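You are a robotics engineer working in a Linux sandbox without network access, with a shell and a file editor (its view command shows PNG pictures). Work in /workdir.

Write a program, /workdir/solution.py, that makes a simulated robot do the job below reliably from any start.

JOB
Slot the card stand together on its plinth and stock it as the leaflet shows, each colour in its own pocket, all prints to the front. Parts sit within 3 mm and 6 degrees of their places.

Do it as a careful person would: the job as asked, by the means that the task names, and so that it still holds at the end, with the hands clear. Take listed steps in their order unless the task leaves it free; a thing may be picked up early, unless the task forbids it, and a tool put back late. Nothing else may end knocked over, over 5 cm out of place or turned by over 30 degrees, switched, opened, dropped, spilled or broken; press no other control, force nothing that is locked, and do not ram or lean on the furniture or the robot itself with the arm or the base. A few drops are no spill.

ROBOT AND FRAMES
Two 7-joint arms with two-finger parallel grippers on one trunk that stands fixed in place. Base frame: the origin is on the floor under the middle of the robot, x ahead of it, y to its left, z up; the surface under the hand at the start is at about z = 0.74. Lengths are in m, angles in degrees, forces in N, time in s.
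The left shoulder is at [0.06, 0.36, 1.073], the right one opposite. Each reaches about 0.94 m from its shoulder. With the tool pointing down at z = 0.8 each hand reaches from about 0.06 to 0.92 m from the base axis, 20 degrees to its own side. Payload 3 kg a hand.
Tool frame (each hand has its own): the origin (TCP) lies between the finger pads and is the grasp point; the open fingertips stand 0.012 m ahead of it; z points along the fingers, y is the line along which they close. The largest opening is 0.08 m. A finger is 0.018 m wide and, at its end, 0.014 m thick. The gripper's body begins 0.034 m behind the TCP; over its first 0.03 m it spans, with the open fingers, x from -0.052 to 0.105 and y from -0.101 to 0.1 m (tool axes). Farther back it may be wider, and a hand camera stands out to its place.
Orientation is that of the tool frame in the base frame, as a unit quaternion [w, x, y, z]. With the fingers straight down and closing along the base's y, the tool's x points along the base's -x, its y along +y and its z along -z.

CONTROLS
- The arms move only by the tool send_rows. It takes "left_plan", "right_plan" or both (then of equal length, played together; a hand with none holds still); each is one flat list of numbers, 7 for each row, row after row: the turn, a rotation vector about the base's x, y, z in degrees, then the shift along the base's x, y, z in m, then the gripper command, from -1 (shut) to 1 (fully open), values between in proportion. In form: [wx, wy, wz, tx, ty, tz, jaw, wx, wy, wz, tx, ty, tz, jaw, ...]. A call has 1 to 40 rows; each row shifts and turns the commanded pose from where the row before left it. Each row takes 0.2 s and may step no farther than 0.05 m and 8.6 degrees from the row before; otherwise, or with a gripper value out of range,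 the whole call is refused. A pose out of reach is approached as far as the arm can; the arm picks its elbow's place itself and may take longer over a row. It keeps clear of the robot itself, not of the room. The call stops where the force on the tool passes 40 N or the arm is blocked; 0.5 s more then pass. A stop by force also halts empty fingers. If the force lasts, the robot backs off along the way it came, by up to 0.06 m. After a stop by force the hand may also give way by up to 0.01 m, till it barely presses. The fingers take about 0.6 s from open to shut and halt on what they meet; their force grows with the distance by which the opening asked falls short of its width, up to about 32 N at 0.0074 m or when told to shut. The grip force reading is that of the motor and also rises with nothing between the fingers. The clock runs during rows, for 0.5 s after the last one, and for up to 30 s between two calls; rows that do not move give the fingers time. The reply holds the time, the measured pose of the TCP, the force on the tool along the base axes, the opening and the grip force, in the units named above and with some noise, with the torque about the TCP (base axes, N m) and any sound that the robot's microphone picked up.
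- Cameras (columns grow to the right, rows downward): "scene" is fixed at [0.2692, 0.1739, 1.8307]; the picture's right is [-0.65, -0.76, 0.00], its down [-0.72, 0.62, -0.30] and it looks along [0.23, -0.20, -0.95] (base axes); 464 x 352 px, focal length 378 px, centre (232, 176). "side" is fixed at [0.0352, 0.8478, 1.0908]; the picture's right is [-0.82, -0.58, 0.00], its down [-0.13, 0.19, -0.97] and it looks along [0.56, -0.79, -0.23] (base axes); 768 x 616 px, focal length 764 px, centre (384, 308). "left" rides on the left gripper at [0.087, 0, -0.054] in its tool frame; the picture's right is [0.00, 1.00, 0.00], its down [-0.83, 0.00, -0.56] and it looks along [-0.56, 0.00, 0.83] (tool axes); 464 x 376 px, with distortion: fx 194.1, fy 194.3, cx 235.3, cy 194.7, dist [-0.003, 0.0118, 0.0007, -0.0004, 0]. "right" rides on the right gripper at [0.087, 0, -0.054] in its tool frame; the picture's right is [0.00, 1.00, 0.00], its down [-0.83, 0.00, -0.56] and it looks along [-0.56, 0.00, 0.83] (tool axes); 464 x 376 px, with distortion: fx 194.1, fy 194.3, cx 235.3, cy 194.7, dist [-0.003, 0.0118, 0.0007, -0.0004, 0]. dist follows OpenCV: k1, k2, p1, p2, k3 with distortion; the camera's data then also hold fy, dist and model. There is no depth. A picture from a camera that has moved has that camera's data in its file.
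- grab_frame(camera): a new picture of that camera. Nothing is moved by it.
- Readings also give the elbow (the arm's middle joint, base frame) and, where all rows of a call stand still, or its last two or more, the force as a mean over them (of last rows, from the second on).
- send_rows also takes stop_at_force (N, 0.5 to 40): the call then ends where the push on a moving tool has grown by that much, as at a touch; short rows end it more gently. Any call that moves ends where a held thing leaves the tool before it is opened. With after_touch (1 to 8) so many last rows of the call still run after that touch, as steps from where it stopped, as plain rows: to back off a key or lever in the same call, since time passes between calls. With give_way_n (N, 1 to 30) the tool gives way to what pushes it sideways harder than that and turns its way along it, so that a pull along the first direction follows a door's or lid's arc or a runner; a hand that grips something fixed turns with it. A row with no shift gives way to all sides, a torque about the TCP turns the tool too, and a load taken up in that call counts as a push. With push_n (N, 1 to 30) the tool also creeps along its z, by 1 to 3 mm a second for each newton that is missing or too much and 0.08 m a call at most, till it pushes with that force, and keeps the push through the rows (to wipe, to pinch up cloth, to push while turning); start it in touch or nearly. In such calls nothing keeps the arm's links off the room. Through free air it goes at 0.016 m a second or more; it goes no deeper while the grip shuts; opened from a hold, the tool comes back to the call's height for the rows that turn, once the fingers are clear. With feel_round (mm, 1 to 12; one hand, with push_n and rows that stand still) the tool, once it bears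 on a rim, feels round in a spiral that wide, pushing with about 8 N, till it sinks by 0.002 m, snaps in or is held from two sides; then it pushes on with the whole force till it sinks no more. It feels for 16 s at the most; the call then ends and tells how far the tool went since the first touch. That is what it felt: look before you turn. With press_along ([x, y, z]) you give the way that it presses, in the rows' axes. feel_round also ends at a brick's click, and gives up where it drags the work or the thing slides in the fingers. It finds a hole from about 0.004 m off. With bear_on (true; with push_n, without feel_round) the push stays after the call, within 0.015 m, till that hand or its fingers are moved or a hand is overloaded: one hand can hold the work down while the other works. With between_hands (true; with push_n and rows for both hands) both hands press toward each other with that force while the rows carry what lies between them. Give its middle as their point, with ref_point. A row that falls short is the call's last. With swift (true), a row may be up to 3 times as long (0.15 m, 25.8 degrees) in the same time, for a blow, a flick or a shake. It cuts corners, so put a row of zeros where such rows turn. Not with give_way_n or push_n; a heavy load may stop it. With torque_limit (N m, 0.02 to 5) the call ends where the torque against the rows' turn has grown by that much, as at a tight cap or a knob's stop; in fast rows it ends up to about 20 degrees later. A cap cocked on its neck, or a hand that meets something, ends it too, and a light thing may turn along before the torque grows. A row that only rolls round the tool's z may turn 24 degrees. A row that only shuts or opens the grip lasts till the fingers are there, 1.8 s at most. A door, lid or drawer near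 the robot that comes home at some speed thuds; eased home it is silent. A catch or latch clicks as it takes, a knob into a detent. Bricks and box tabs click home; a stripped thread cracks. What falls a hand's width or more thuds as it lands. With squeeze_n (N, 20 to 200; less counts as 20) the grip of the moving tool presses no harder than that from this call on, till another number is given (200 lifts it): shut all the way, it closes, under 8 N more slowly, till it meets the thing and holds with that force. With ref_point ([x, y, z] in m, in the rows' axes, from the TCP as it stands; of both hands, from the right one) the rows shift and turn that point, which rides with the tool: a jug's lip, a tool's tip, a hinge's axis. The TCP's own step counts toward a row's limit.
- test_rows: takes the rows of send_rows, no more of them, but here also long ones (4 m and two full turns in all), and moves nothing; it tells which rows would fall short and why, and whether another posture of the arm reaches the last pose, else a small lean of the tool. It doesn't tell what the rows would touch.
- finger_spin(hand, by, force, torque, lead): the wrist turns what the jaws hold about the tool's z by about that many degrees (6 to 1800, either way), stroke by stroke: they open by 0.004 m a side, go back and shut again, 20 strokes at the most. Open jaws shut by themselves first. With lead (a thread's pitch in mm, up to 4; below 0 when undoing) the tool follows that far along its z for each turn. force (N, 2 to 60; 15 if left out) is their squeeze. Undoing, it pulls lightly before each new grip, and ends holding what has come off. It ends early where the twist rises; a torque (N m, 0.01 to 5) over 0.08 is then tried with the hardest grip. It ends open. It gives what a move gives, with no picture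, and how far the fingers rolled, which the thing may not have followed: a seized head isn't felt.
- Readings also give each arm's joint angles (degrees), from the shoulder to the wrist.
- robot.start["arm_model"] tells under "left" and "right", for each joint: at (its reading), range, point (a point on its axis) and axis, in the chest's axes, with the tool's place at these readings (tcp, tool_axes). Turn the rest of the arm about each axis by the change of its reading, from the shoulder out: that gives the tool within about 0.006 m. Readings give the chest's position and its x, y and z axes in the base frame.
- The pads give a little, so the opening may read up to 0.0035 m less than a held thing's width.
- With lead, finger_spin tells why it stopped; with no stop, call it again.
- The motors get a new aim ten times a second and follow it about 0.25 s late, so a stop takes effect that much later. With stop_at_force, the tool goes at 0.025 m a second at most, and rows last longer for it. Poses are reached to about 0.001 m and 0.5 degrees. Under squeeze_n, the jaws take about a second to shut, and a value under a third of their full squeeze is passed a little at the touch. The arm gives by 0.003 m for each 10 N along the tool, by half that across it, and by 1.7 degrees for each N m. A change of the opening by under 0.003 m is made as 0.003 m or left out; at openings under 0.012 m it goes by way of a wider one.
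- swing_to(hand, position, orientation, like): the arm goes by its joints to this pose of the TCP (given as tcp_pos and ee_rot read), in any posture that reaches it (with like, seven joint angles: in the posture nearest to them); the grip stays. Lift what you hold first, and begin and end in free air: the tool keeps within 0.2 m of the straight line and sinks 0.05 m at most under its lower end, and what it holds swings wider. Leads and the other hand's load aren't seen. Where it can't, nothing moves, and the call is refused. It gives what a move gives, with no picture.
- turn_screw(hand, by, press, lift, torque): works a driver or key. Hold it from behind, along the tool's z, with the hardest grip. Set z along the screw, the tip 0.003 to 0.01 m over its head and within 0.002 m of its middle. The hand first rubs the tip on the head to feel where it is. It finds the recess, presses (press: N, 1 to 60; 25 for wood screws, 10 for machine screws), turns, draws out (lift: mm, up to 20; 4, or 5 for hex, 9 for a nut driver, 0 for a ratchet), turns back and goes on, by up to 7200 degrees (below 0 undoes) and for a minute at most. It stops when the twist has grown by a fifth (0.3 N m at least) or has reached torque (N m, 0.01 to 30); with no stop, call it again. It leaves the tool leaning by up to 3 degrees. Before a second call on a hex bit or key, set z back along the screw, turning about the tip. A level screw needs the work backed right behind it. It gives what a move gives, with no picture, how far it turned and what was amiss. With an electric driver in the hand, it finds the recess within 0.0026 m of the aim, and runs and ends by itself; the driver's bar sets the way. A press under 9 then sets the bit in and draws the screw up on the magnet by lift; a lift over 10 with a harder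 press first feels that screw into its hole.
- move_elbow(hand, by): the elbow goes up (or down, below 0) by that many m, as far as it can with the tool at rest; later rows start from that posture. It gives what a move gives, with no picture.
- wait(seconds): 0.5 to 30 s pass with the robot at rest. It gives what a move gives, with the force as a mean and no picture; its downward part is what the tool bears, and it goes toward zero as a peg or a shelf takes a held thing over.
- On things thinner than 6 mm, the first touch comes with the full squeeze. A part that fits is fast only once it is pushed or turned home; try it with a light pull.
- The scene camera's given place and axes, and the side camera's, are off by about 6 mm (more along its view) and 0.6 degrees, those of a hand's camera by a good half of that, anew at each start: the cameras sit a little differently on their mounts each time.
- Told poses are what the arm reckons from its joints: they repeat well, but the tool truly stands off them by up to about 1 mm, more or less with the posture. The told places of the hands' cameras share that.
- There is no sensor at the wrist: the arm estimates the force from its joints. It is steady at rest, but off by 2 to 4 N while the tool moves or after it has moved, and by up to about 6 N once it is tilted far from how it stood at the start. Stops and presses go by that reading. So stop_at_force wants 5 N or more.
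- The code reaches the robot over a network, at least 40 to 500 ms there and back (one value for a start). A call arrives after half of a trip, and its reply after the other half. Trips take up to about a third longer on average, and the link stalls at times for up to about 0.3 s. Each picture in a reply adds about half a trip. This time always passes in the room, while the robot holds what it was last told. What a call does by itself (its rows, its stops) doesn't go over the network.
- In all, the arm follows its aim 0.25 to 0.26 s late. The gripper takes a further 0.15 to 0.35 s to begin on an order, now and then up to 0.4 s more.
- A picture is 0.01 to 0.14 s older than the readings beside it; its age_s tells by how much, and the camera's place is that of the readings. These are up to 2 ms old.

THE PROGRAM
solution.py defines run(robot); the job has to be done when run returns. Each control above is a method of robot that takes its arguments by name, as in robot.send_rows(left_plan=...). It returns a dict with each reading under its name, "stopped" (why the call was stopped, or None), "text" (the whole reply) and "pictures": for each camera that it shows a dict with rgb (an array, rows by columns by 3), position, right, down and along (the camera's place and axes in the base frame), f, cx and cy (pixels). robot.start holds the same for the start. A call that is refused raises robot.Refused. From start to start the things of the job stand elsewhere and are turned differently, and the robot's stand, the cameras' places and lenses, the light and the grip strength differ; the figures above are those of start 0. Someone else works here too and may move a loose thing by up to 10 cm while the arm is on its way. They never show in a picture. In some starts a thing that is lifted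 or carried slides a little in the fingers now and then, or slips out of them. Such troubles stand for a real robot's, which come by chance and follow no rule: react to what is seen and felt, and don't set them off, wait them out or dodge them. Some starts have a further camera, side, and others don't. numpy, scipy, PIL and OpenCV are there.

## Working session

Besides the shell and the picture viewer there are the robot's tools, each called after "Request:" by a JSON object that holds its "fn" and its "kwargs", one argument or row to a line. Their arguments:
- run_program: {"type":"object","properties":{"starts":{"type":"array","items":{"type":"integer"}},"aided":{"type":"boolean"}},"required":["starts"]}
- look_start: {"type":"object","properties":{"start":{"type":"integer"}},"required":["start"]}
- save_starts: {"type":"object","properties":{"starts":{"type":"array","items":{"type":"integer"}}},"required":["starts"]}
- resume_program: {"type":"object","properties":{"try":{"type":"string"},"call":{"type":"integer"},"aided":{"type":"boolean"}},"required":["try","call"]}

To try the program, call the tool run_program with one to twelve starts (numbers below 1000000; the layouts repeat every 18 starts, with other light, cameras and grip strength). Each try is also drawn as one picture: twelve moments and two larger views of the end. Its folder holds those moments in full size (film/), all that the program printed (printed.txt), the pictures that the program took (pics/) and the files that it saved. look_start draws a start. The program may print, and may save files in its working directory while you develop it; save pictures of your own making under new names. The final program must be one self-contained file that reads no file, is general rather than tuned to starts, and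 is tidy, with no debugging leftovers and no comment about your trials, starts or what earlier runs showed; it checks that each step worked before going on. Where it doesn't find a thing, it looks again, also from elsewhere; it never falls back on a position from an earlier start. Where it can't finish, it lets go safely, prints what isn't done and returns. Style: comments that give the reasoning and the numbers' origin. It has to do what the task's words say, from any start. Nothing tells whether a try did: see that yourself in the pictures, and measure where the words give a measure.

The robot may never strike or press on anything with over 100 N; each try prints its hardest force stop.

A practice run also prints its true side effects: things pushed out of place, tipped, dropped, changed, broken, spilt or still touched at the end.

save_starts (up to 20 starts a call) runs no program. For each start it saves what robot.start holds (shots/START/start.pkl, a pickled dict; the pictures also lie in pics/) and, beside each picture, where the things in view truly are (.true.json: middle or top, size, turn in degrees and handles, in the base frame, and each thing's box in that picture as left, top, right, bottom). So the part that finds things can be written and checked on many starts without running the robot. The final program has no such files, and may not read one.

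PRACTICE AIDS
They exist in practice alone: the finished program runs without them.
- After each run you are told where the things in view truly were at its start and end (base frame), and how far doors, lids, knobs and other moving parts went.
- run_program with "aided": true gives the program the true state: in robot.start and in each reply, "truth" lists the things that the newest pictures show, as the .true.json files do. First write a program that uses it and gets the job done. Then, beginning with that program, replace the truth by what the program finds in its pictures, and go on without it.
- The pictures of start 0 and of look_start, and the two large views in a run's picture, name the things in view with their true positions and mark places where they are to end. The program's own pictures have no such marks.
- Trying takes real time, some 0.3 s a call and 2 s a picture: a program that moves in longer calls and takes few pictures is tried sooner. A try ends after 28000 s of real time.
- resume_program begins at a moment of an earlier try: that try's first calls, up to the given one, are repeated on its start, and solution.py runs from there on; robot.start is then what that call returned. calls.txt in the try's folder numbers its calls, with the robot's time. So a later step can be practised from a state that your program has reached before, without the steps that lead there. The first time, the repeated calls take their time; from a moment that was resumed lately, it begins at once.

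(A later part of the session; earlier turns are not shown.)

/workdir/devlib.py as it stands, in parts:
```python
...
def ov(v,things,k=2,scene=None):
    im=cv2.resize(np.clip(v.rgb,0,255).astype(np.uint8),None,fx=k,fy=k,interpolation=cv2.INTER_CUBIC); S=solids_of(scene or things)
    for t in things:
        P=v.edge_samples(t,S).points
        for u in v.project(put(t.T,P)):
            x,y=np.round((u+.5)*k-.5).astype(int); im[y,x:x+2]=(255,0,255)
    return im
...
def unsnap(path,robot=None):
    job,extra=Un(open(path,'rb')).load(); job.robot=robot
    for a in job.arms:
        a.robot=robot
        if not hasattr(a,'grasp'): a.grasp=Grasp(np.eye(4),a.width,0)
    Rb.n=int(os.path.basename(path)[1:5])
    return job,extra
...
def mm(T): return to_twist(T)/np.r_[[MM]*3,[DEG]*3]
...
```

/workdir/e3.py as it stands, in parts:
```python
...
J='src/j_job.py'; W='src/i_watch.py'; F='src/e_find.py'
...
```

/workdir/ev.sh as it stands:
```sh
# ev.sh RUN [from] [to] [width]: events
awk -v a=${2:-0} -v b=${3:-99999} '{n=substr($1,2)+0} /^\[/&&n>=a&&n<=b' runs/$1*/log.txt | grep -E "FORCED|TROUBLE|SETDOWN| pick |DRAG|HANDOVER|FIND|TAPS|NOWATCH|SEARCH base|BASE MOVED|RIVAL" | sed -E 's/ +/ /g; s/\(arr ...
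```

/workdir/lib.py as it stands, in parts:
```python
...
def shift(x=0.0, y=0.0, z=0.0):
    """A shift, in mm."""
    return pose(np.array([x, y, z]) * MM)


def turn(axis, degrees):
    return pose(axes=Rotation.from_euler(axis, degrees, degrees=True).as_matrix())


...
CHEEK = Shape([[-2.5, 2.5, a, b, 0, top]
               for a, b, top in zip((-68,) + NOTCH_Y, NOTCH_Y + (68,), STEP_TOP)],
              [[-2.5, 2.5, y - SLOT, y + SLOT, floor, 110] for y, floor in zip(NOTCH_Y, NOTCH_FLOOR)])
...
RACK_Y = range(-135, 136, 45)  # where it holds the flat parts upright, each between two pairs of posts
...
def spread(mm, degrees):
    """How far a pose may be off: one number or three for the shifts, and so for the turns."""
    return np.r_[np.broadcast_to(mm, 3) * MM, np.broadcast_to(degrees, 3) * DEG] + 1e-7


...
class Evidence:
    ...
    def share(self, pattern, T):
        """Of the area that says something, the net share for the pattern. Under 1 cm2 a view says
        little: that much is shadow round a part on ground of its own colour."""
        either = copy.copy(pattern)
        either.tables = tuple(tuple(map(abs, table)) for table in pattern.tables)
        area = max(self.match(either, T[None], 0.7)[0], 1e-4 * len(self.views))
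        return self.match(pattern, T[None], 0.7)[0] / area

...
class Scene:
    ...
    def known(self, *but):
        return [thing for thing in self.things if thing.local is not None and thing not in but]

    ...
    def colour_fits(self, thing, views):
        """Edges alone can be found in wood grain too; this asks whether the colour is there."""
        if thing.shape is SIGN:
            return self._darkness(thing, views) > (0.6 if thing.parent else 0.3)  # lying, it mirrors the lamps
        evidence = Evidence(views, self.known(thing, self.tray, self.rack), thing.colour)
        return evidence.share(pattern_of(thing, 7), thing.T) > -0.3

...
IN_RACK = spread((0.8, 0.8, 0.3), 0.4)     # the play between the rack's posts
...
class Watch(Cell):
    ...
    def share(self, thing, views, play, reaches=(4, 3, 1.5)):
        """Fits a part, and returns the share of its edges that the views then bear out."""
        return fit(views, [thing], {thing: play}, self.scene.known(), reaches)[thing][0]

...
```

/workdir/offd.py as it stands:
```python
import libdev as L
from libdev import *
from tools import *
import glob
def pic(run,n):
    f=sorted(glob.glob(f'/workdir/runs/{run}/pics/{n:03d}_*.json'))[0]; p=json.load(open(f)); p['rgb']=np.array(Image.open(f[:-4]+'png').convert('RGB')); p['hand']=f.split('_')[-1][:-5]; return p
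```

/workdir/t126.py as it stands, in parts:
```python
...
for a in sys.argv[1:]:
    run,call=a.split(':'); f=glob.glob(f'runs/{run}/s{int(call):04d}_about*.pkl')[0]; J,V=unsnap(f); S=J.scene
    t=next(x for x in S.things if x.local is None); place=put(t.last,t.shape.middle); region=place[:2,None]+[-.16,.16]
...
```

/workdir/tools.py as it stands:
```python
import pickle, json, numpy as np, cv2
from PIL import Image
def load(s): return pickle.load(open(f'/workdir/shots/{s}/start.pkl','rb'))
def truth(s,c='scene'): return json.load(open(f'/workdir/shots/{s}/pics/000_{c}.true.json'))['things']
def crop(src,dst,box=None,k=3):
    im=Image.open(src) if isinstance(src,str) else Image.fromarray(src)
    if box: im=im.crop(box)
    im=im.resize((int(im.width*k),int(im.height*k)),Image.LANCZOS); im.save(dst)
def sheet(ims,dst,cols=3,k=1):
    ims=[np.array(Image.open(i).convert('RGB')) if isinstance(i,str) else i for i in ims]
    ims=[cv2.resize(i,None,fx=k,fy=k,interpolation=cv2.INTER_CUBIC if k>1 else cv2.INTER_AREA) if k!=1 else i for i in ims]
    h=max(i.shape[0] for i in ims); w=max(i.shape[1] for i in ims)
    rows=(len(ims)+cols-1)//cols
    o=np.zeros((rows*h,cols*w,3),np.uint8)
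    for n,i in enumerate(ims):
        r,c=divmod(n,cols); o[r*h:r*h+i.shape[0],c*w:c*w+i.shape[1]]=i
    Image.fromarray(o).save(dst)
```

Request:
{"fn": "run_program", "kwargs": {
  "starts": [144,145,146,147,148,149,150,151,152,153,154,155]
}}

```text
start 144: the program ran to its end; ended at 1390 s after 689 calls; force stops 0; side effects: none; picture: runs/060_start144/film.png
truly, at the start (base frame, m): card stand plinth middle [0.516, -0.044, 0.748], turned -94.0 degrees; price sign middle [0.38, 0.315, 0.77], turned -72.0 degrees; low cross board middle [0.423, 0.329, 0.777], turned -72.0 degrees; cross board middle [0.466, 0.342, 0.792], turned -72.0 degrees; cross board middle [0.509, 0.356, 0.792], turned -72.0 degrees; tall cross board middle [0.552, 0.37, 0.797], turned -72.0 degrees; stepped cheek middle [0.595, 0.384, 0.802], turned -72.0 degrees; stepped cheek middle [0.637, 0.398, 0.802], turned -72.0 degrees; pocket shelf middle [0.3, -0.325, 0.773], turned -87.0 degrees; pocket shelf middle [0.404, -0.31, 0.778], turned -90.0 degrees; pocket shelf middle [0.463, -0.31, 0.778], turned -90.0 degrees; note card pack middle [0.578, -0.366, 0.798], turned -90.0 degrees; note card pack middle [0.632, -0.24, 0.798], turned 72.0 degrees; note card pack middle [0.522, -0.366, 0.798], turned -90.0 degrees; note card pack middle [0.7, -0.311, 0.79], turned -121.0 degrees; note card pack middle [0.578, -0.254, 0.798], turned -90.0 degrees
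truly, at the end (base frame, m): card stand plinth middle [0.517, -0.044, 0.748], turned -94.0 degrees; price sign middle [0.443, -0.04, 0.767], turned -94.0 degrees; low cross board middle [0.474, -0.042, 0.787], turned -94.0 degrees; cross board middle [0.51, -0.044, 0.802], turned -94.0 degrees; cross board middle [0.546, -0.046, 0.832], turned -94.0 degrees; tall cross board middle [0.582, -0.049, 0.867], turned -94.0 degrees; stepped cheek middle [0.523, -0.115, 0.799], turned -4.0 degrees; stepped cheek middle [0.533, 0.025, 0.799], turned -4.0 degrees; pocket shelf middle [0.493, -0.042, 0.812], turned 86.0 degrees; pocket shelf middle [0.563, -0.048, 0.872], turned 86.0 degrees; pocket shelf middle [0.528, -0.045, 0.842], turned -94.0 degrees; note card pack middle [0.495, 0.002, 0.837], turned -94.0 degrees; note card pack middle [0.489, -0.087, 0.837], turned -94.0 degrees; note card pack middle [0.531, -0.001, 0.867], turned -94.0 degrees; note card pack middle [0.524, -0.089, 0.867], turned -94.0 degrees; note card pack middle [0.566, -0.005, 0.897], turned -93.0 degrees

start 145: the program ran to its end; ended at 1425 s after 562 calls; force stops 0; side effects: none; picture: runs/060_start145/film.png
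truly, at the start (base frame, m): card stand plinth middle [0.528, -0.066, 0.748], turned -90.0 degrees; price sign middle [0.383, 0.251, 0.77], turned -96.0 degrees; low cross board middle [0.428, 0.246, 0.777], turned -96.0 degrees; cross board middle [0.473, 0.241, 0.792], turned -96.0 degrees; cross board middle [0.518, 0.236, 0.792], turned -96.0 degrees; tall cross board middle [0.562, 0.231, 0.797], turned -96.0 degrees; stepped cheek middle [0.607, 0.226, 0.802], turned -96.0 degrees; stepped cheek middle [0.652, 0.221, 0.802], turned -96.0 degrees; pocket shelf middle [0.345, -0.36, 0.778], turned -90.0 degrees; pocket shelf middle [0.404, -0.36, 0.778], turned -90.0 degrees; pocket shelf middle [0.463, -0.36, 0.778], turned -90.0 degrees; note card pack middle [0.624, -0.543, 0.752], turned -2.0 degrees; note card pack middle [0.701, -0.405, 0.79], turned 46.0 degrees; note card pack middle [0.525, -0.472, 0.798], turned 75.0 degrees; note card pack middle [0.791, -0.304, 0.79], turned 0.0 degrees; note card pack middle [0.578, -0.304, 0.798], turned -90.0 degrees
truly, at the end (base frame, m): card stand plinth middle [0.528, -0.067, 0.748], turned -91.0 degrees; price sign middle [0.454, -0.066, 0.767], turned -90.0 degrees; low cross board middle [0.485, -0.066, 0.787], turned 89.0 degrees; cross board middle [0.521, -0.067, 0.802], turned -91.0 degrees; cross board middle [0.557, -0.067, 0.832], turned -91.0 degrees; tall cross board middle [0.593, -0.067, 0.867], turned -91.0 degrees; stepped cheek middle [0.538, -0.137, 0.799], turned 0.0 degrees; stepped cheek middle [0.54, 0.003, 0.799], turned 0.0 degrees; pocket shelf middle [0.538, -0.066, 0.842], turned 89.0 degrees; pocket shelf middle [0.574, -0.067, 0.872], turned 89.0 degrees; pocket shelf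 middle [0.503, -0.066, 0.812], turned -91.0 degrees; note card pack middle [0.502, -0.023, 0.837], turned -91.0 degrees; note card pack middle [0.502, -0.11, 0.837], turned -90.0 degrees; note card pack middle [0.525, -0.472, 0.798], turned 75.0 degrees; note card pack middle [0.791, -0.304, 0.79], turned 0.0 degrees; note card pack middle [0.578, -0.304, 0.798], turned -90.0 degrees
Stopped, since there is no way to grasp the pink pack. Not done: pink pack, red pack, green pack, blue pack, purple pack.

start 146: the program ran to its end; ended at 1405 s after 687 calls; force stops 0; side effects: none; picture: runs/060_start146/film.png
truly, at the start (base frame, m): card stand plinth middle [0.618, -0.04, 0.748], turned -95.0 degrees; price sign middle [0.48, 0.283, 0.77], turned -70.0 degrees; low cross board middle [0.522, 0.298, 0.777], turned -70.0 degrees; cross board middle [0.564, 0.314, 0.792], turned -70.0 degrees; cross board middle [0.607, 0.329, 0.792], turned -70.0 degrees; tall cross board middle [0.649, 0.344, 0.797], turned -70.0 degrees; stepped cheek middle [0.691, 0.359, 0.802], turned -70.0 degrees; stepped cheek middle [0.734, 0.374, 0.802], turned -70.0 degrees; pocket shelf middle [0.455, -0.375, 0.778], turned -86.0 degrees; pocket shelf middle [0.504, -0.31, 0.778], turned -90.0 degrees; pocket shelf middle [0.572, -0.337, 0.778], turned -94.0 degrees; note card pack middle [0.796, -0.441, 0.79], turned -54.0 degrees; note card pack middle [0.804, -0.347, 0.79], turned 29.0 degrees; note card pack middle [0.622, -0.366, 0.798], turned -90.0 degrees; note card pack middle [0.813, -0.219, 0.768], turned 50.0 degrees; note card pack middle [0.678, -0.254, 0.798], turned -90.0 degrees
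truly, at the end (base frame, m): card stand plinth middle [0.618, -0.041, 0.748], turned -95.0 degrees; price sign middle [0.544, -0.034, 0.767], turned -96.0 degrees; low cross board middle [0.576, -0.037, 0.787], turned -95.0 degrees; cross board middle [0.612, -0.04, 0.802], turned -95.0 degrees; cross board middle [0.647, -0.044, 0.832], turned -95.0 degrees; tall cross board middle [0.683, -0.047, 0.867], turned -95.0 degrees; stepped cheek middle [0.623, -0.112, 0.799], turned -5.0 degrees; stepped cheek middle [0.636, 0.028, 0.799], turned -5.0 degrees; pocket shelf middle [0.63, -0.042, 0.842], turned 85.0 degrees; pocket shelf middle [0.665, -0.046, 0.872], turned 85.0 degrees; pocket shelf middle [0.593, -0.038, 0.812], turned -95.0 degrees; note card pack middle [0.598, 0.004, 0.837], turned -97.0 degrees; note card pack middle [0.59, -0.082, 0.837], turned -96.0 degrees; note card pack middle [0.634, 0.0, 0.867], turned -96.0 degrees; note card pack middle [0.626, -0.086, 0.867], turned -95.0 degrees; note card pack middle [0.669, -0.003, 0.897], turned -97.0 degrees

start 147: the program ran to its end; ended at 1428 s after 654 calls; force stops 0; side effects: none; picture: runs/060_start147/film.png
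truly, at the start (base frame, m): card stand plinth middle [0.464, -0.015, 0.748], turned -95.0 degrees; price sign middle [0.314, 0.242, 0.77], turned -82.0 degrees; low cross board middle [0.359, 0.248, 0.777], turned -82.0 degrees; cross board middle [0.403, 0.255, 0.792], turned -82.0 degrees; cross board middle [0.448, 0.262, 0.792], turned -82.0 degrees; tall cross board middle [0.492, 0.268, 0.797], turned -82.0 degrees; stepped cheek middle [0.537, 0.275, 0.802], turned -82.0 degrees; stepped cheek middle [0.581, 0.282, 0.802], turned -82.0 degrees; pocket shelf middle [0.295, -0.31, 0.778], turned -90.0 degrees; pocket shelf middle [0.354, -0.31, 0.778], turned -90.0 degrees; pocket shelf middle [0.413, -0.31, 0.778], turned -90.0 degrees; note card pack middle [0.537, -0.418, 0.798], turned 167.0 degrees; note card pack middle [0.533, -0.144, 0.766], turned 51.0 degrees; note card pack middle [0.472, -0.366, 0.798], turned -90.0 degrees; note card pack middle [0.654, -0.356, 0.79], turned -17.0 degrees; note card pack middle [0.528, -0.254, 0.798], turned -90.0 degrees
truly, at the end (base frame, m): card stand plinth middle [0.464, -0.015, 0.748], turned -95.0 degrees; price sign middle [0.39, -0.008, 0.767], turned -95.0 degrees; low cross board middle [0.422, -0.012, 0.787], turned -95.0 degrees; cross board middle [0.457, -0.015, 0.802], turned -95.0 degrees; cross board middle [0.493, -0.018, 0.832], turned -95.0 degrees; tall cross board middle [0.529, -0.021, 0.867], turned -95.0 degrees; stepped cheek middle [0.47, -0.086, 0.799], turned -5.0 degrees; stepped cheek middle [0.481, 0.054, 0.799], turned -5.0 degrees; pocket shelf middle [0.475, -0.017, 0.842], turned 85.0 degrees; pocket shelf middle [0.511, -0.019, 0.872], turned 85.0 degrees; pocket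 shelf middle [0.439, -0.014, 0.812], turned -95.0 degrees; note card pack middle [0.443, 0.029, 0.837], turned -95.0 degrees; note card pack middle [0.435, -0.057, 0.837], turned -95.0 degrees; note card pack middle [0.478, 0.026, 0.867], turned -94.0 degrees; note card pack middle [0.472, -0.062, 0.867], turned -96.0 degrees; note card pack middle [0.515, 0.025, 0.897], turned -96.0 degrees

start 148: the program ran to its end; ended at 1753 s after 786 calls; force stops 0; side effects: none; picture: runs/060_start148/film.png
truly, at the start (base frame, m): card stand plinth middle [0.472, -0.012, 0.748], turned -88.0 degrees; price sign middle [0.31, 0.23, 0.77], turned -78.0 degrees; low cross board middle [0.354, 0.239, 0.777], turned -78.0 degrees; cross board middle [0.398, 0.248, 0.792], turned -78.0 degrees; cross board middle [0.442, 0.258, 0.792], turned -78.0 degrees; tall cross board middle [0.486, 0.267, 0.797], turned -78.0 degrees; stepped cheek middle [0.53, 0.276, 0.802], turned -78.0 degrees; stepped cheek middle [0.574, 0.285, 0.802], turned -78.0 degrees; pocket shelf middle [0.293, -0.37, 0.778], turned 79.0 degrees; pocket shelf middle [0.359, -0.321, 0.778], turned -90.0 degrees; pocket shelf middle [0.418, -0.322, 0.778], turned -90.0 degrees; note card pack middle [0.615, -0.512, 0.752], turned -136.0 degrees; note card pack middle [0.678, -0.275, 0.752], turned 70.0 degrees; note card pack middle [0.476, -0.378, 0.798], turned -90.0 degrees; note card pack middle [0.675, -0.382, 0.752], turned 69.0 degrees; note card pack middle [0.53, -0.204, 0.798], turned 104.0 degrees
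truly, at the end (base frame, m): card stand plinth middle [0.472, -0.013, 0.748], turned -88.0 degrees; price sign middle [0.398, -0.016, 0.767], turned -88.0 degrees; low cross board middle [0.429, -0.015, 0.787], turned -88.0 degrees; cross board middle [0.465, -0.014, 0.802], turned -88.0 degrees; cross board middle [0.501, -0.012, 0.832], turned -88.0 degrees; tall cross board middle [0.537, -0.011, 0.867], turned -88.0 degrees; stepped cheek middle [0.486, -0.083, 0.799], turned 2.0 degrees; stepped cheek middle [0.481, 0.057, 0.799], turned 2.0 degrees; pocket shelf middle [0.448, -0.015, 0.812], turned -88.0 degrees; pocket shelf middle [0.483, -0.013, 0.842], turned 92.0 degrees; pocket shelf middle [0.52, -0.011, 0.872], turned 92.0 degrees; note card pack middle [0.445, 0.03, 0.837], turned -88.0 degrees; note card pack middle [0.449, -0.059, 0.837], turned -87.0 degrees; note card pack middle [0.481, 0.031, 0.867], turned -87.0 degrees; note card pack middle [0.485, -0.057, 0.867], turned -87.0 degrees; note card pack middle [0.518, 0.032, 0.897], turned -88.0 degrees

start 149: the program ran to its end; ended at 1337 s after 729 calls; force stops 0; side effects: none; picture: runs/060_start149/film.png
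truly, at the start (base frame, m): card stand plinth middle [0.457, -0.013, 0.748], turned -92.0 degrees; price sign middle [0.316, 0.361, 0.77], turned -100.0 degrees; low cross board middle [0.36, 0.353, 0.777], turned -100.0 degrees; cross board middle [0.404, 0.346, 0.792], turned -100.0 degrees; cross board middle [0.449, 0.338, 0.792], turned -100.0 degrees; tall cross board middle [0.493, 0.33, 0.797], turned -100.0 degrees; stepped cheek middle [0.537, 0.322, 0.802], turned -100.0 degrees; stepped cheek middle [0.582, 0.314, 0.802], turned -100.0 degrees; pocket shelf middle [0.295, -0.26, 0.778], turned -90.0 degrees; pocket shelf middle [0.354, -0.26, 0.778], turned -90.0 degrees; pocket shelf middle [0.413, -0.26, 0.778], turned -90.0 degrees; note card pack middle [0.543, -0.445, 0.752], turned -151.0 degrees; note card pack middle [0.568, -0.195, 0.798], turned 90.0 degrees; note card pack middle [0.395, -0.415, 0.79], turned 42.0 degrees; note card pack middle [0.652, -0.329, 0.79], turned 127.0 degrees; note card pack middle [0.528, -0.204, 0.798], turned -90.0 degrees
truly, at the end (base frame, m): card stand plinth middle [0.455, -0.014, 0.748], turned -92.0 degrees; price sign middle [0.381, -0.011, 0.767], turned -92.0 degrees; low cross board middle [0.412, -0.012, 0.787], turned -92.0 degrees; cross board middle [0.448, -0.014, 0.802], turned -92.0 degrees; cross board middle [0.484, -0.015, 0.832], turned -92.0 degrees; tall cross board middle [0.52, -0.016, 0.867], turned -92.0 degrees; stepped cheek middle [0.464, -0.084, 0.799], turned -2.0 degrees; stepped cheek middle [0.468, 0.056, 0.799], turned -2.0 degrees; pocket shelf middle [0.466, -0.014, 0.842], turned -92.0 degrees; pocket shelf middle [0.502, -0.015, 0.872], turned 88.0 degrees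; pocket shelf middle [0.43, -0.013, 0.812], turned -92.0 degrees; note card pack middle [0.432, 0.03, 0.837], turned -92.0 degrees; note card pack middle [0.428, -0.056, 0.837], turned -91.0 degrees; note card pack middle [0.468, 0.029, 0.867], turned -92.0 degrees; note card pack middle [0.465, -0.059, 0.867], turned -93.0 degrees; note card pack middle [0.503, 0.029, 0.897], turned -91.0 degrees

start 150: the program ran to its end; ended at 1152 s after 635 calls; force stops 0; side effects: none; picture: runs/060_start150/film.png
truly, at the start (base frame, m): card stand plinth middle [0.571, 0.018, 0.748], turned -87.0 degrees; price sign middle [0.414, 0.271, 0.77], turned -74.0 degrees; low cross board middle [0.457, 0.283, 0.777], turned -74.0 degrees; cross board middle [0.5, 0.296, 0.792], turned -74.0 degrees; cross board middle [0.544, 0.308, 0.792], turned -74.0 degrees; tall cross board middle [0.587, 0.321, 0.797], turned -74.0 degrees; stepped cheek middle [0.63, 0.333, 0.802], turned -74.0 degrees; stepped cheek middle [0.673, 0.346, 0.802], turned -74.0 degrees; pocket shelf middle [0.395, -0.26, 0.778], turned -90.0 degrees; pocket shelf middle [0.454, -0.26, 0.778], turned -90.0 degrees; pocket shelf middle [0.513, -0.26, 0.778], turned -90.0 degrees; note card pack middle [0.746, -0.39, 0.79], turned 136.0 degrees; note card pack middle [0.766, -0.283, 0.79], turned 149.0 degrees; note card pack middle [0.572, -0.316, 0.798], turned -90.0 degrees; note card pack middle [0.724, -0.161, 0.796], turned -163.0 degrees; note card pack middle [0.628, -0.204, 0.798], turned -90.0 degrees
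truly, at the end (base frame, m): card stand plinth middle [0.57, 0.018, 0.748], turned -87.0 degrees; price sign middle [0.496, 0.014, 0.767], turned -87.0 degrees; low cross board middle [0.527, 0.015, 0.787], turned -87.0 degrees; cross board middle [0.564, 0.018, 0.802], turned -87.0 degrees; cross board middle [0.599, 0.02, 0.832], turned -86.0 degrees; tall cross board middle [0.635, 0.022, 0.867], turned -87.0 degrees; stepped cheek middle [0.586, -0.051, 0.799], turned 3.0 degrees; stepped cheek middle [0.577, 0.089, 0.799], turned 3.0 degrees; pocket shelf middle [0.582, 0.019, 0.842], turned 93.0 degrees; pocket shelf middle [0.618, 0.021, 0.872], turned -87.0 degrees; pocket shelf middle [0.546, 0.017, 0.812], turned -87.0 degrees; note card pack middle [0.543, 0.059, 0.837], turned -87.0 degrees; note card pack middle [0.547, -0.029, 0.837], turned -86.0 degrees; note card pack middle [0.579, 0.062, 0.867], turned -86.0 degrees; note card pack middle [0.584, -0.025, 0.867], turned -87.0 degrees; note card pack middle [0.615, 0.064, 0.897], turned -87.0 degrees

start 151: the program ran to its end; ended at 906 s after 463 calls; force stops 0; side effects: none; picture: runs/060_start151/film.png
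truly, at the start (base frame, m): card stand plinth middle [0.458, -0.002, 0.748], turned -102.0 degrees; price sign middle [0.315, 0.293, 0.77], turned -76.0 degrees; low cross board middle [0.358, 0.304, 0.777], turned -76.0 degrees; cross board middle [0.402, 0.314, 0.792], turned -76.0 degrees; cross board middle [0.446, 0.325, 0.792], turned -76.0 degrees; tall cross board middle [0.489, 0.336, 0.797], turned -76.0 degrees; stepped cheek middle [0.533, 0.347, 0.802], turned -76.0 degrees; stepped cheek middle [0.577, 0.357, 0.802], turned -76.0 degrees; pocket shelf middle [0.295, -0.31, 0.778], turned -90.0 degrees; pocket shelf middle [0.354, -0.31, 0.778], turned -90.0 degrees; pocket shelf middle [0.413, -0.31, 0.778], turned -90.0 degrees; note card pack middle [0.539, -0.397, 0.798], turned 96.0 degrees; note card pack middle [0.587, -0.335, 0.798], turned -81.0 degrees; note card pack middle [0.472, -0.366, 0.798], turned -90.0 degrees; note card pack middle [0.738, -0.367, 0.79], turned 32.0 degrees; note card pack middle [0.528, -0.254, 0.798], turned -90.0 degrees
truly, at the end (base frame, m): card stand plinth middle [0.458, -0.002, 0.748], turned -102.0 degrees; price sign middle [0.335, 0.105, 0.762], turned -149.0 degrees; low cross board middle [0.416, 0.007, 0.787], turned -102.0 degrees; cross board middle [0.452, 0.0, 0.802], turned -102.0 degrees; cross board middle [0.487, -0.008, 0.832], turned -102.0 degrees; tall cross board middle [0.522, -0.016, 0.867], turned -102.0 degrees; stepped cheek middle [0.455, -0.073, 0.799], turned -12.0 degrees; stepped cheek middle [0.484, 0.064, 0.799], turned -12.0 degrees; pocket shelf middle [0.469, -0.004, 0.842], turned 78.0 degrees; pocket shelf middle [0.504, -0.011, 0.872], turned 78.0 degrees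; pocket shelf middle [0.433, 0.003, 0.812], turned -102.0 degrees; note card pack middle [0.539, -0.397, 0.798], turned 96.0 degrees; note card pack middle [0.587, -0.335, 0.798], turned -81.0 degrees; note card pack middle [0.472, -0.366, 0.798], turned -90.0 degrees; note card pack middle [0.738, -0.367, 0.79], turned 32.0 degrees; note card pack middle [0.528, -0.254, 0.798], turned -90.0 degrees
Stopped, since there is no free way for the right hand. Not done: price sign, pink pack, red pack, yellow pack, green pack, blue pack, purple pack.

start 152: the program ran to its end; ended at 1435 s after 599 calls; force stops 0; side effects: none; picture: runs/060_start152/film.png
truly, at the start (base frame, m): card stand plinth middle [0.457, 0.035, 0.748], turned -95.0 degrees; price sign middle [0.324, 0.374, 0.77], turned -91.0 degrees; low cross board middle [0.369, 0.373, 0.777], turned -91.0 degrees; cross board middle [0.414, 0.372, 0.792], turned -91.0 degrees; cross board middle [0.459, 0.371, 0.792], turned -91.0 degrees; tall cross board middle [0.504, 0.369, 0.797], turned -91.0 degrees; stepped cheek middle [0.549, 0.368, 0.802], turned -91.0 degrees; stepped cheek middle [0.594, 0.367, 0.802], turned -91.0 degrees; pocket shelf middle [0.288, -0.308, 0.778], turned -89.0 degrees; pocket shelf middle [0.354, -0.26, 0.778], turned -90.0 degrees; pocket shelf middle [0.417, -0.24, 0.778], turned -79.0 degrees; note card pack middle [0.547, -0.447, 0.79], turned -71.0 degrees; note card pack middle [0.67, -0.212, 0.752], turned 98.0 degrees; note card pack middle [0.472, -0.316, 0.798], turned -90.0 degrees; note card pack middle [0.551, -0.111, 0.79], turned 180.0 degrees; note card pack middle [0.528, -0.204, 0.798], turned -90.0 degrees
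truly, at the end (base frame, m): card stand plinth middle [0.457, 0.035, 0.748], turned -95.0 degrees; price sign middle [0.324, 0.374, 0.77], turned -91.0 degrees; low cross board middle [0.414, 0.039, 0.787], turned -95.0 degrees; cross board middle [0.415, 0.371, 0.792], turned -91.0 degrees; cross board middle [0.459, 0.371, 0.792], turned -91.0 degrees; tall cross board middle [0.504, 0.369, 0.797], turned -91.0 degrees; stepped cheek middle [0.462, -0.036, 0.799], turned -5.0 degrees; stepped cheek middle [0.474, 0.104, 0.799], turned -5.0 degrees; pocket shelf middle [0.288, -0.308, 0.778], turned -89.0 degrees; pocket shelf middle [0.354, -0.26, 0.778], turned -90.0 degrees; pocket shelf middle [0.417, -0.24, 0.778], turned -79.0 degrees; note card pack middle [0.547, -0.447, 0.79], turned -71.0 degrees; note card pack middle [0.67, -0.212, 0.752], turned 98.0 degrees; note card pack middle [0.472, -0.316, 0.798], turned -90.0 degrees; note card pack middle [0.551, -0.111, 0.79], turned 180.0 degrees; note card pack middle [0.528, -0.204, 0.798], turned -90.0 degrees
Stopped, since the board 2 is not to be found. Not done: price sign, board 2, board 3, board 4, shelf 1, shelf 2, shelf 3, pink pack, red pack, yellow pack, green pack, blue pack, purple pack.

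start 153: the program ran to its end; ended at 1123 s after 621 calls; force stops 0; side effects: none; picture: runs/060_start153/film.png
truly, at the start (base frame, m): card stand plinth middle [0.514, 0.102, 0.748], turned -87.0 degrees; price sign middle [0.358, 0.397, 0.77], turned -99.0 degrees; low cross board middle [0.403, 0.39, 0.777], turned -99.0 degrees; cross board middle [0.447, 0.383, 0.792], turned -99.0 degrees; cross board middle [0.492, 0.376, 0.792], turned -99.0 degrees; tall cross board middle [0.536, 0.369, 0.797], turned -99.0 degrees; stepped cheek middle [0.581, 0.362, 0.802], turned -99.0 degrees; stepped cheek middle [0.625, 0.356, 0.802], turned -99.0 degrees; pocket shelf middle [0.329, -0.284, 0.778], turned 105.0 degrees; pocket shelf middle [0.404, -0.26, 0.778], turned -90.0 degrees; pocket shelf middle [0.463, -0.26, 0.778], turned -90.0 degrees; note card pack middle [0.552, -0.443, 0.79], turned -148.0 degrees; note card pack middle [0.642, -0.18, 0.798], turned 139.0 degrees; note card pack middle [0.522, -0.316, 0.798], turned -90.0 degrees; note card pack middle [0.653, -0.297, 0.798], turned 14.0 degrees; note card pack middle [0.578, -0.204, 0.798], turned -90.0 degrees
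truly, at the end (base frame, m): card stand plinth middle [0.515, 0.102, 0.748], turned -87.0 degrees; price sign middle [0.441, 0.098, 0.767], turned -87.0 degrees; low cross board middle [0.472, 0.1, 0.787], turned 93.0 degrees; cross board middle [0.508, 0.102, 0.802], turned 93.0 degrees; cross board middle [0.544, 0.103, 0.832], turned 93.0 degrees; tall cross board middle [0.58, 0.105, 0.867], turned 93.0 degrees; stepped cheek middle [0.529, 0.033, 0.799], turned 3.0 degrees; stepped cheek middle [0.523, 0.173, 0.799], turned 3.0 degrees; pocket shelf middle [0.489, 0.101, 0.812], turned -87.0 degrees; pocket shelf middle [0.563, 0.105, 0.872], turned 93.0 degrees; pocket shelf middle [0.526, 0.102, 0.842], turned -88.0 degrees; note card pack middle [0.488, 0.145, 0.837], turned -87.0 degrees; note card pack middle [0.492, 0.056, 0.837], turned -88.0 degrees; note card pack middle [0.524, 0.145, 0.867], turned -87.0 degrees; note card pack middle [0.528, 0.059, 0.867], turned -87.0 degrees; note card pack middle [0.559, 0.148, 0.897], turned -88.0 degrees

start 154: the program ran to its end; ended at 1382 s after 660 calls; force stops 0; side effects: none; picture: runs/060_start154/film.png
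truly, at the start (base frame, m): card stand plinth middle [0.508, 0.081, 0.748], turned -93.0 degrees; price sign middle [0.382, 0.449, 0.77], turned -100.0 degrees; low cross board middle [0.427, 0.441, 0.777], turned -100.0 degrees; cross board middle [0.471, 0.434, 0.792], turned -100.0 degrees; cross board middle [0.515, 0.426, 0.792], turned -100.0 degrees; tall cross board middle [0.56, 0.419, 0.797], turned -100.0 degrees; stepped cheek middle [0.604, 0.411, 0.802], turned -100.0 degrees; stepped cheek middle [0.648, 0.404, 0.802], turned -100.0 degrees; pocket shelf middle [0.319, -0.251, 0.777], turned -106.0 degrees; pocket shelf middle [0.404, -0.21, 0.778], turned -90.0 degrees; pocket shelf middle [0.463, -0.21, 0.778], turned -90.0 degrees; note card pack middle [0.579, -0.221, 0.798], turned -107.0 degrees; note card pack middle [0.619, -0.06, 0.79], turned 4.0 degrees; note card pack middle [0.522, -0.266, 0.798], turned -90.0 degrees; note card pack middle [0.704, -0.221, 0.756], turned 142.0 degrees; note card pack middle [0.592, -0.132, 0.798], turned -153.0 degrees
truly, at the end (base frame, m): card stand plinth middle [0.508, 0.08, 0.748], turned -93.0 degrees; price sign middle [0.434, 0.084, 0.767], turned -93.0 degrees; low cross board middle [0.465, 0.082, 0.787], turned -93.0 degrees; cross board middle [0.501, 0.08, 0.802], turned 87.0 degrees; cross board middle [0.537, 0.079, 0.832], turned -93.0 degrees; tall cross board middle [0.573, 0.077, 0.867], turned -93.0 degrees; stepped cheek middle [0.516, 0.01, 0.799], turned -3.0 degrees; stepped cheek middle [0.523, 0.15, 0.799], turned -3.0 degrees; pocket shelf middle [0.483, 0.081, 0.812], turned 87.0 degrees; pocket shelf middle [0.556, 0.077, 0.872], turned 87.0 degrees; pocket shelf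 middle [0.519, 0.08, 0.842], turned -93.0 degrees; note card pack middle [0.486, 0.124, 0.837], turned -93.0 degrees; note card pack middle [0.481, 0.037, 0.837], turned -93.0 degrees; note card pack middle [0.522, 0.122, 0.867], turned -92.0 degrees; note card pack middle [0.516, 0.036, 0.867], turned -93.0 degrees; note card pack middle [0.558, 0.12, 0.897], turned -94.0 degrees

start 155: the program ran to its end; ended at 2085 s after 954 calls; force stops 0; side effects: none; picture: runs/060_start155/film.png
truly, at the start (base frame, m): card stand plinth middle [0.508, 0.077, 0.748], turned -92.0 degrees; price sign middle [0.371, 0.397, 0.77], turned -105.0 degrees; low cross board middle [0.415, 0.385, 0.777], turned -105.0 degrees; cross board middle [0.458, 0.374, 0.792], turned -105.0 degrees; cross board middle [0.502, 0.362, 0.792], turned -105.0 degrees; tall cross board middle [0.545, 0.35, 0.797], turned -105.0 degrees; stepped cheek middle [0.589, 0.339, 0.802], turned -105.0 degrees; stepped cheek middle [0.632, 0.327, 0.802], turned -105.0 degrees; pocket shelf middle [0.345, -0.21, 0.778], turned -90.0 degrees; pocket shelf middle [0.404, -0.21, 0.778], turned -90.0 degrees; pocket shelf middle [0.463, -0.21, 0.778], turned -90.0 degrees; note card pack middle [0.555, -0.375, 0.765], turned -55.0 degrees; note card pack middle [0.641, -0.176, 0.798], turned 122.0 degrees; note card pack middle [0.457, -0.4, 0.752], turned 163.0 degrees; note card pack middle [0.77, -0.279, 0.79], turned -70.0 degrees; note card pack middle [0.578, -0.154, 0.798], turned -90.0 degrees
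truly, at the end (base frame, m): card stand plinth middle [0.507, 0.077, 0.748], turned -92.0 degrees; price sign middle [0.432, 0.079, 0.767], turned -92.0 degrees; low cross board middle [0.464, 0.078, 0.787], turned -92.0 degrees; cross board middle [0.5, 0.077, 0.802], turned -92.0 degrees; cross board middle [0.536, 0.076, 0.832], turned -92.0 degrees; tall cross board middle [0.572, 0.075, 0.867], turned -91.0 degrees; stepped cheek middle [0.516, 0.007, 0.799], turned -2.0 degrees; stepped cheek middle [0.52, 0.147, 0.799], turned -2.0 degrees; pocket shelf middle [0.518, 0.077, 0.842], turned 88.0 degrees; pocket shelf middle [0.554, 0.076, 0.872], turned 88.0 degrees; pocket shelf middle [0.483, 0.077, 0.812], turned -92.0 degrees; note card pack middle [0.483, 0.122, 0.837], turned -93.0 degrees; note card pack middle [0.481, 0.034, 0.837], turned -92.0 degrees; note card pack middle [0.519, 0.119, 0.867], turned -92.0 degrees; note card pack middle [0.517, 0.031, 0.867], turned -92.0 degrees; note card pack middle [0.556, 0.119, 0.897], turned -92.0 degrees
```

```bash
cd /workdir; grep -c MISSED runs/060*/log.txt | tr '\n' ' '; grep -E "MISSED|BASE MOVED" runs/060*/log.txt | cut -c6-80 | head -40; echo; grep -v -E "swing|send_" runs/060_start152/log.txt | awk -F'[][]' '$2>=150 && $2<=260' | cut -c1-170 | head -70
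```

```text
runs/060_start144/log.txt:0 runs/060_start145/log.txt:1 runs/060_start146/log.txt:0 runs/060_start147/log.txt:1 runs/060_start148/log.txt:1 runs/060_start149/log.txt:1 runs/060_start150/log.txt:1 runs/060_start151/log.txt:0 runs/060_start152/log.txt:0 runs/060_start153/log.txt:0 runs/060_start154/log.txt:0 runs/060_start155/log.txt:0 060_start145/log.txt:[458]   MISSED pink pack
060_start147/log.txt:[427]   MISSED rack
060_start147/log.txt:[434]   BASE MOVED 1.0
060_start148/log.txt:[416]   MISSED rack
060_start148/log.txt:[423]   BASE MOVED 1.4
060_start149/log.txt:[499]   MISSED pink pack
060_start150/log.txt:[387]   MISSED rack
060_start150/log.txt:[396]   BASE MOVED 1.6

[153]     fit 1 plinth:0.98/208 cheek 1:0.97/109 cheek 2:0.93/89 | plinth[ 0.43  0.28  0.45 -0.02 -0.11 -0.02]
[160]     fit 2 plinth:0.96/391 board 1:0.83/128 cheek 1:0.97/159 cheek 2:0.95/171 | plinth[ 0.4   0.14  0.59  0.02 -0.03 -0.08] board 1[-1.12 -0.1  -0.    0.66  2.85  0.
[160]   RIVAL board 1 [ 1.38  0.16 -9.24 -0.5  -2.79 -0.09]
[160]     fit 2 plinth:0.96/378 board 1:1.00/128 cheek 1:0.97/159 cheek 2:0.95/170 | plinth[-0.   -0.01  0.05  0.   -0.02 -0.01] board 1[-0.03 -0.    0.   -0.07  0.02 -0.
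[160]    REL board 1 [-0.86 -0.56 35.83 -0.03  0.13  0.05] eye [-14.06 255.93 275.11]
[164]     fit 2 plinth:0.97/385 board 1:0.98/127 cheek 1:0.97/158 cheek 2:0.95/169 | plinth[-0.03  0.17 -0.13 -0.01 -0.01  0.05] board 1[-0.08 -0.18  0.    0.01  0.18  0.
[164]    REL board 1 [-0.08 -1.74 33.16 -0.01  0.31  0.01] eye [-13.51 255.48 275.18]
[170]     fit 2 plinth:0.97/363 board 1:0.95/166 cheek 1:0.98/163 cheek 2:0.91/150 | plinth[-0.07 -0.08 -0.15  0.   -0.01 -0.03] board 1[-0.1   0.46 -0.01  0.41 -0.04  0.
[170]    REL board 1 [-0.1   0.46 -0.01  0.41 -0.04  0.03] eye [-13.5  255.7  275.34]
[170]     fit 2 board 1:0.94/167 | board 1[-0.05  0.12 -0.11  0.12  0.    0.02]
[170] ADVANCE board 2
[170]   inspect board 2 left
[172]     fit 1 rack:0.68/105 price sign:0.80/30 board 2:1.00/129 board 3:1.00/141 board 4:1.00/131 | rack[ 0.65  0.3   0.15 -0.04 -0.13 -0.04]
[172]     fit 1 plinth:0.92/114 board 1:0.91/34 cheek 1:1.00/19 cheek 2:0.97/35 | plinth[ 0.4   0.17 -0.09 -0.02  0.01  0.06]
[172]     fit 1 board 2:1.00/129 | board 2[ 0.32  0.19 -0.05 -0.04 -0.06 -0.02]
[172]     fit 1 shelf 1:1.00/26 | shelf 1[-0.05  0.08 -1.25  0.01 -0.15 -0.17]
[172]     fit 1 shelf 2:0.93/14 | shelf 2[-0.05  0.15 -0.24  0.1  -0.95 -0.16]
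[172]     fit 1 shelf 3:0.83/6 | shelf 3[ 0.08 -0.72 -0.92  0.31  0.72 -0.58]
[172]     fit 1 purple pack:1.00/10 | purple pack[ 0.02 -0.05 -0.03 -0.61  0.03  0.04]
[172]   pick board 2 left cost 1.4 w 5 open 23 at [ 0.  0. 77.] dir [-0.  0. -1.] lean [-0.  0. -1.]
[174]     fit 1 board 2:0.81/122 | board 2[-0.   -0.32 -0.01  0.12 -0.   -0.02]
[174]     fit 2 board 2:0.90/251 | board 2[-0.02 -0.   -0.54  0.3   0.01 -0.04]
[179] TROUBLE in pick : stopped in row 5 (left hand): the held thing left the tool
[179] RECOVER
[181] ADVANCE board 2
[181]   SEARCH board 2
[190]     fit 3 rack:0.81/455 price sign:0.94/104 board 3:0.95/281 board 4:0.98/261 | rack[ 0.93  0.63  0.87  0.18 -0.01  0.01]
[190]     fit 3 plinth:0.95/255 board 1:0.98/46 cheek 1:0.00/0 cheek 2:0.88/74 | plinth[ 0.13  0.27  0.26  0.01 -0.04  0.06]
[190]     fit 3 board 2:0.08/209 | board 2[ 2.   -0.72  1.8   0.71  1.13  0.24]
[190]     fit 3 board 2:0.24/190 | board 2[-0.28  3.34  0.25 -2.4   0.38  0.97]
[190]     fit 3 board 2:0.48/182 | board 2[ 0.54  1.86 -5.6  -0.71 -1.27 -0.35]
[190]    FIND board 2 False 
[190]     fit 3 board 2:0.15/185 | board 2[6.47 0.01 1.3  3.82 2.15 6.71]
[190]    FIND outline board 2 False 
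[197]     fit 3 rack:0.71/564 price sign:0.76/127 board 3:0.97/330 board 4:0.88/336 | rack[-0.88  0.55  0.3   0.15 -0.1   0.01]
[197]     fit 3 plinth:0.94/222 board 1:0.81/21 cheek 1:1.00/16 cheek 2:0.89/55 | plinth[ 0.54  0.53 -0.06  0.   -0.02  0.14]
[197]     fit 3 board 2:0.29/80 | board 2[ 0.56  3.21  0.63 -2.43 -1.46  2.58]
[197]     fit 3 board 2:0.24/95 | board 2[-2.77 -0.41 -0.12  4.24 -1.04  0.07]
[197]     fit 3 board 2:0.30/142 | board 2[ 2.64  2.27 -0.5   0.83  2.8  -1.  ]
[197]    FIND board 2 False 
[197]     fit 3 board 2:0.05/155 | board 2[-0.55 -1.55 -0.94  2.55 -1.06  0.39]
[197]    FIND outline board 2 False 
[225]     fit 12 board 2:0.04/205 | board 2[ 0.08 -0.01 -0.46  0.02  2.31 -0.17]
[225]     fit 12 board 2:0.25/267 | board 2[ 2.57 13.27 -3.48 -1.23 -0.26  0.93]
[225]     fit 12 board 2:0.10/168 | board 2[ 0.47  1.84 -1.55 -3.1  -1.45  2.35]
[225]    FIND board 2 False 
[253]     fit 12 board 2:0.30/214 | board 2[ 0.75 -0.68 10.67  5.76  0.77  3.66]
[253]     fit 12 board 2:0.30/202 | board 2[ 0.12 10.39 -1.01  0.38 -0.1   0.98]
[253]     fit 12 board 2:0.02/129 | board 2[-3.27 -0.45  0.8   0.12  0.27  1.23]
[253]    FIND board 2 False 
[253] TROUBLE in search : the board 2 is not to be found
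[253] RECOVER
[253] ADVANCE board 2
[253]   SEARCH board 2
[259]     fit 3 rack:0.83/454 price sign:0.95/101 board 3:0.95/282 board 4:0.93/260 | rack[ 0.35  0.61  1.16  0.16 -0.06  0.01]
[259]     fit 3 plinth:0.95/260 board 1:0.93/44 cheek 1:0.00/0 cheek 2:0.85/75 | plinth[-0.13  0.3   0.25  0.02 -0.04  0.12]
[259]     fit 3 board 2:0.15/189 | board 2[-0.78 -3.3  -2.38  3.86  0.99 -2.9 ]
[259]     fit 3 board 2:0.17/175 | board 2[-2.43  0.24 -0.53  0.75  0.03 -1.79]
[259]     fit 3 board 2:0.39/168 | board 2[ 1.52 -0.82  0.77 -0.11 -4.22 -1.52]
[259]    FIND board 2 False 
[259]     fit 3 board 2:0.14/145 | board 2[-3.47  1.57 -0.17 -0.78 -1.16  1.08]
[259]    FIND outline board 2 False 
```

```bash
cd /workdir && cat > t131.py <<'E'
from offd import *
import sys
L.note=lambda *a:None
ims=[]
for a in sys.argv[1:]:
    run,call=a.split(':'); f=glob.glob(f'runs/{run}/s{int(call):04d}_about*.pkl')[0]; J,V=unsnap(f); S=J.scene
    t=next(x for x in S.things if x.local is None); i=S.racked.index(t)
    t.parent,t.local=S.rack,shift(0,RACK_Y[i],8)@turn('z',-90*(t.shape is CHEEK))
    print(a,J.share(t,V,IN_RACK),J.share(t,V,spread((3,1,.3),1)),mm(t.local),S.colour_fits(t,V))
    ims.append(np.hstack([ov(v,[t],1,S.known()) for v in V]))
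Image.fromarray(np.vstack(ims)).save('v/a.png')
E
python t131.py 060_start152:190 060_start152:197; echo; bash ev.sh 060_start145 440 9999 150 | head -40; echo; bash ev.sh 060_start151 340 9999 150 | head -40
```

```text
060_start152:190 0.9471830985915493 0.9471830985915493 [  0.73 -44.81   7.49  -2.    -0.03   0.02] True
060_start152:197 0.5201149425287356 0.5316091954022989 [ -0.46 -43.67   7.47   1.73  -0.21   0.04] True

[456] pick pink pack right cost 4.5 w 76 open 80 at [0. -9. 0.] lean [0.01 0.26 -0.96]
[458] !! pick : the pink pack has been moved
[469] FIND pink pack True [652, -610, 751] [-0., 1., 0.]
[469] FIND outline pink pack True [652, -610, 751] [-0., 1., 0.]
[477] pick pink pack right cost 5.7 w 76 open 80 at [0. -9. 40.] lean [-0.01 -0.51 -0.86]
[484] SETDOWN pink pack [0.73 -0.45 0.79] [0. 0. 1.]
[488] RIVAL pink pack [0.67 -0.58 -0.01 -2.72 -0.02 0.2 ]
[500] pick pink pack right cost 2.3 w 24 open 42 at [0. 0. 49.5] lean [0. 0. -1.]
[536] !! next_move : there is no way to grasp the pink pack
[540] !! next_move : there is no way to grasp the pink pack
[540] !! next_move : there is no way to grasp the pink pack
[544] !! next_move : there is no way to grasp the pink pack
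[544] !! next_move : there is no way to grasp the pink pack
[548] !! next_move : there is no way to grasp the pink pack
[548] !! next_move : there is no way to grasp the pink pack
[552] !! next_move : there is no way to grasp the pink pack
[552] !! next_move : there is no way to grasp the pink pack
[556] !! next_move : there is no way to grasp the pink pack
[556] !! next_move : there is no way to grasp the pink pack
[560] !! next_move : there is no way to grasp the pink pack

[359] pick shelf 1 left cost 3.3 w 5 open 23 at [0. 0. 58.] lean [0.2 0. -0.98]
[395] pick price sign right cost 4.3 w 70 open 80 at [0. -9. 34.] lean [0.27 0.06 -0.96]
[402] !! pick : there is no free way for the right hand
[409] pick price sign right cost 2.2 w 70 open 80 at [0. 0. 38.] lean [-0. -0. -1.]
[417] SETDOWN price sign [0.34 0.11 0.74] [0. 0. 1.]
[429] pick price sign right cost 2.2 w 70 open 80 at [0. 0. 34.] lean [0.3 -0.51 -0.81]
[429] !! pick : there is no free way for the right hand
[434] pick price sign right cost 4.6 w 70 open 80 at [0. 0. 34.] lean [0.36 -0.62 -0.69]
[434] !! pick : there is no free way for the right hand
[439] pick price sign right cost 4.9 w 70 open 80 at [0. -9. 34.] lean [0.15 -0.26 -0.96]
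[439] !! pick : there is no free way for the right hand
[449] pick price sign left cost 6.4 w 70 open 80 at [0. -9. 34.] lean [0.14 -0.22 -0.97]
[452] !! pick : there is no free way for the left hand
[458] pick price sign right cost 7.1 w 70 open 80 at [0. 0. 42.] lean [0.26 -0.45 -0.86]
[458] !! pick : there is no free way for the right hand
[463] pick price sign right cost 7.7 w 70 open 80 at [0. 0. 34.] lean [0.26 -0.45 -0.85]
[463] !! pick : there is no free way for the right hand
```

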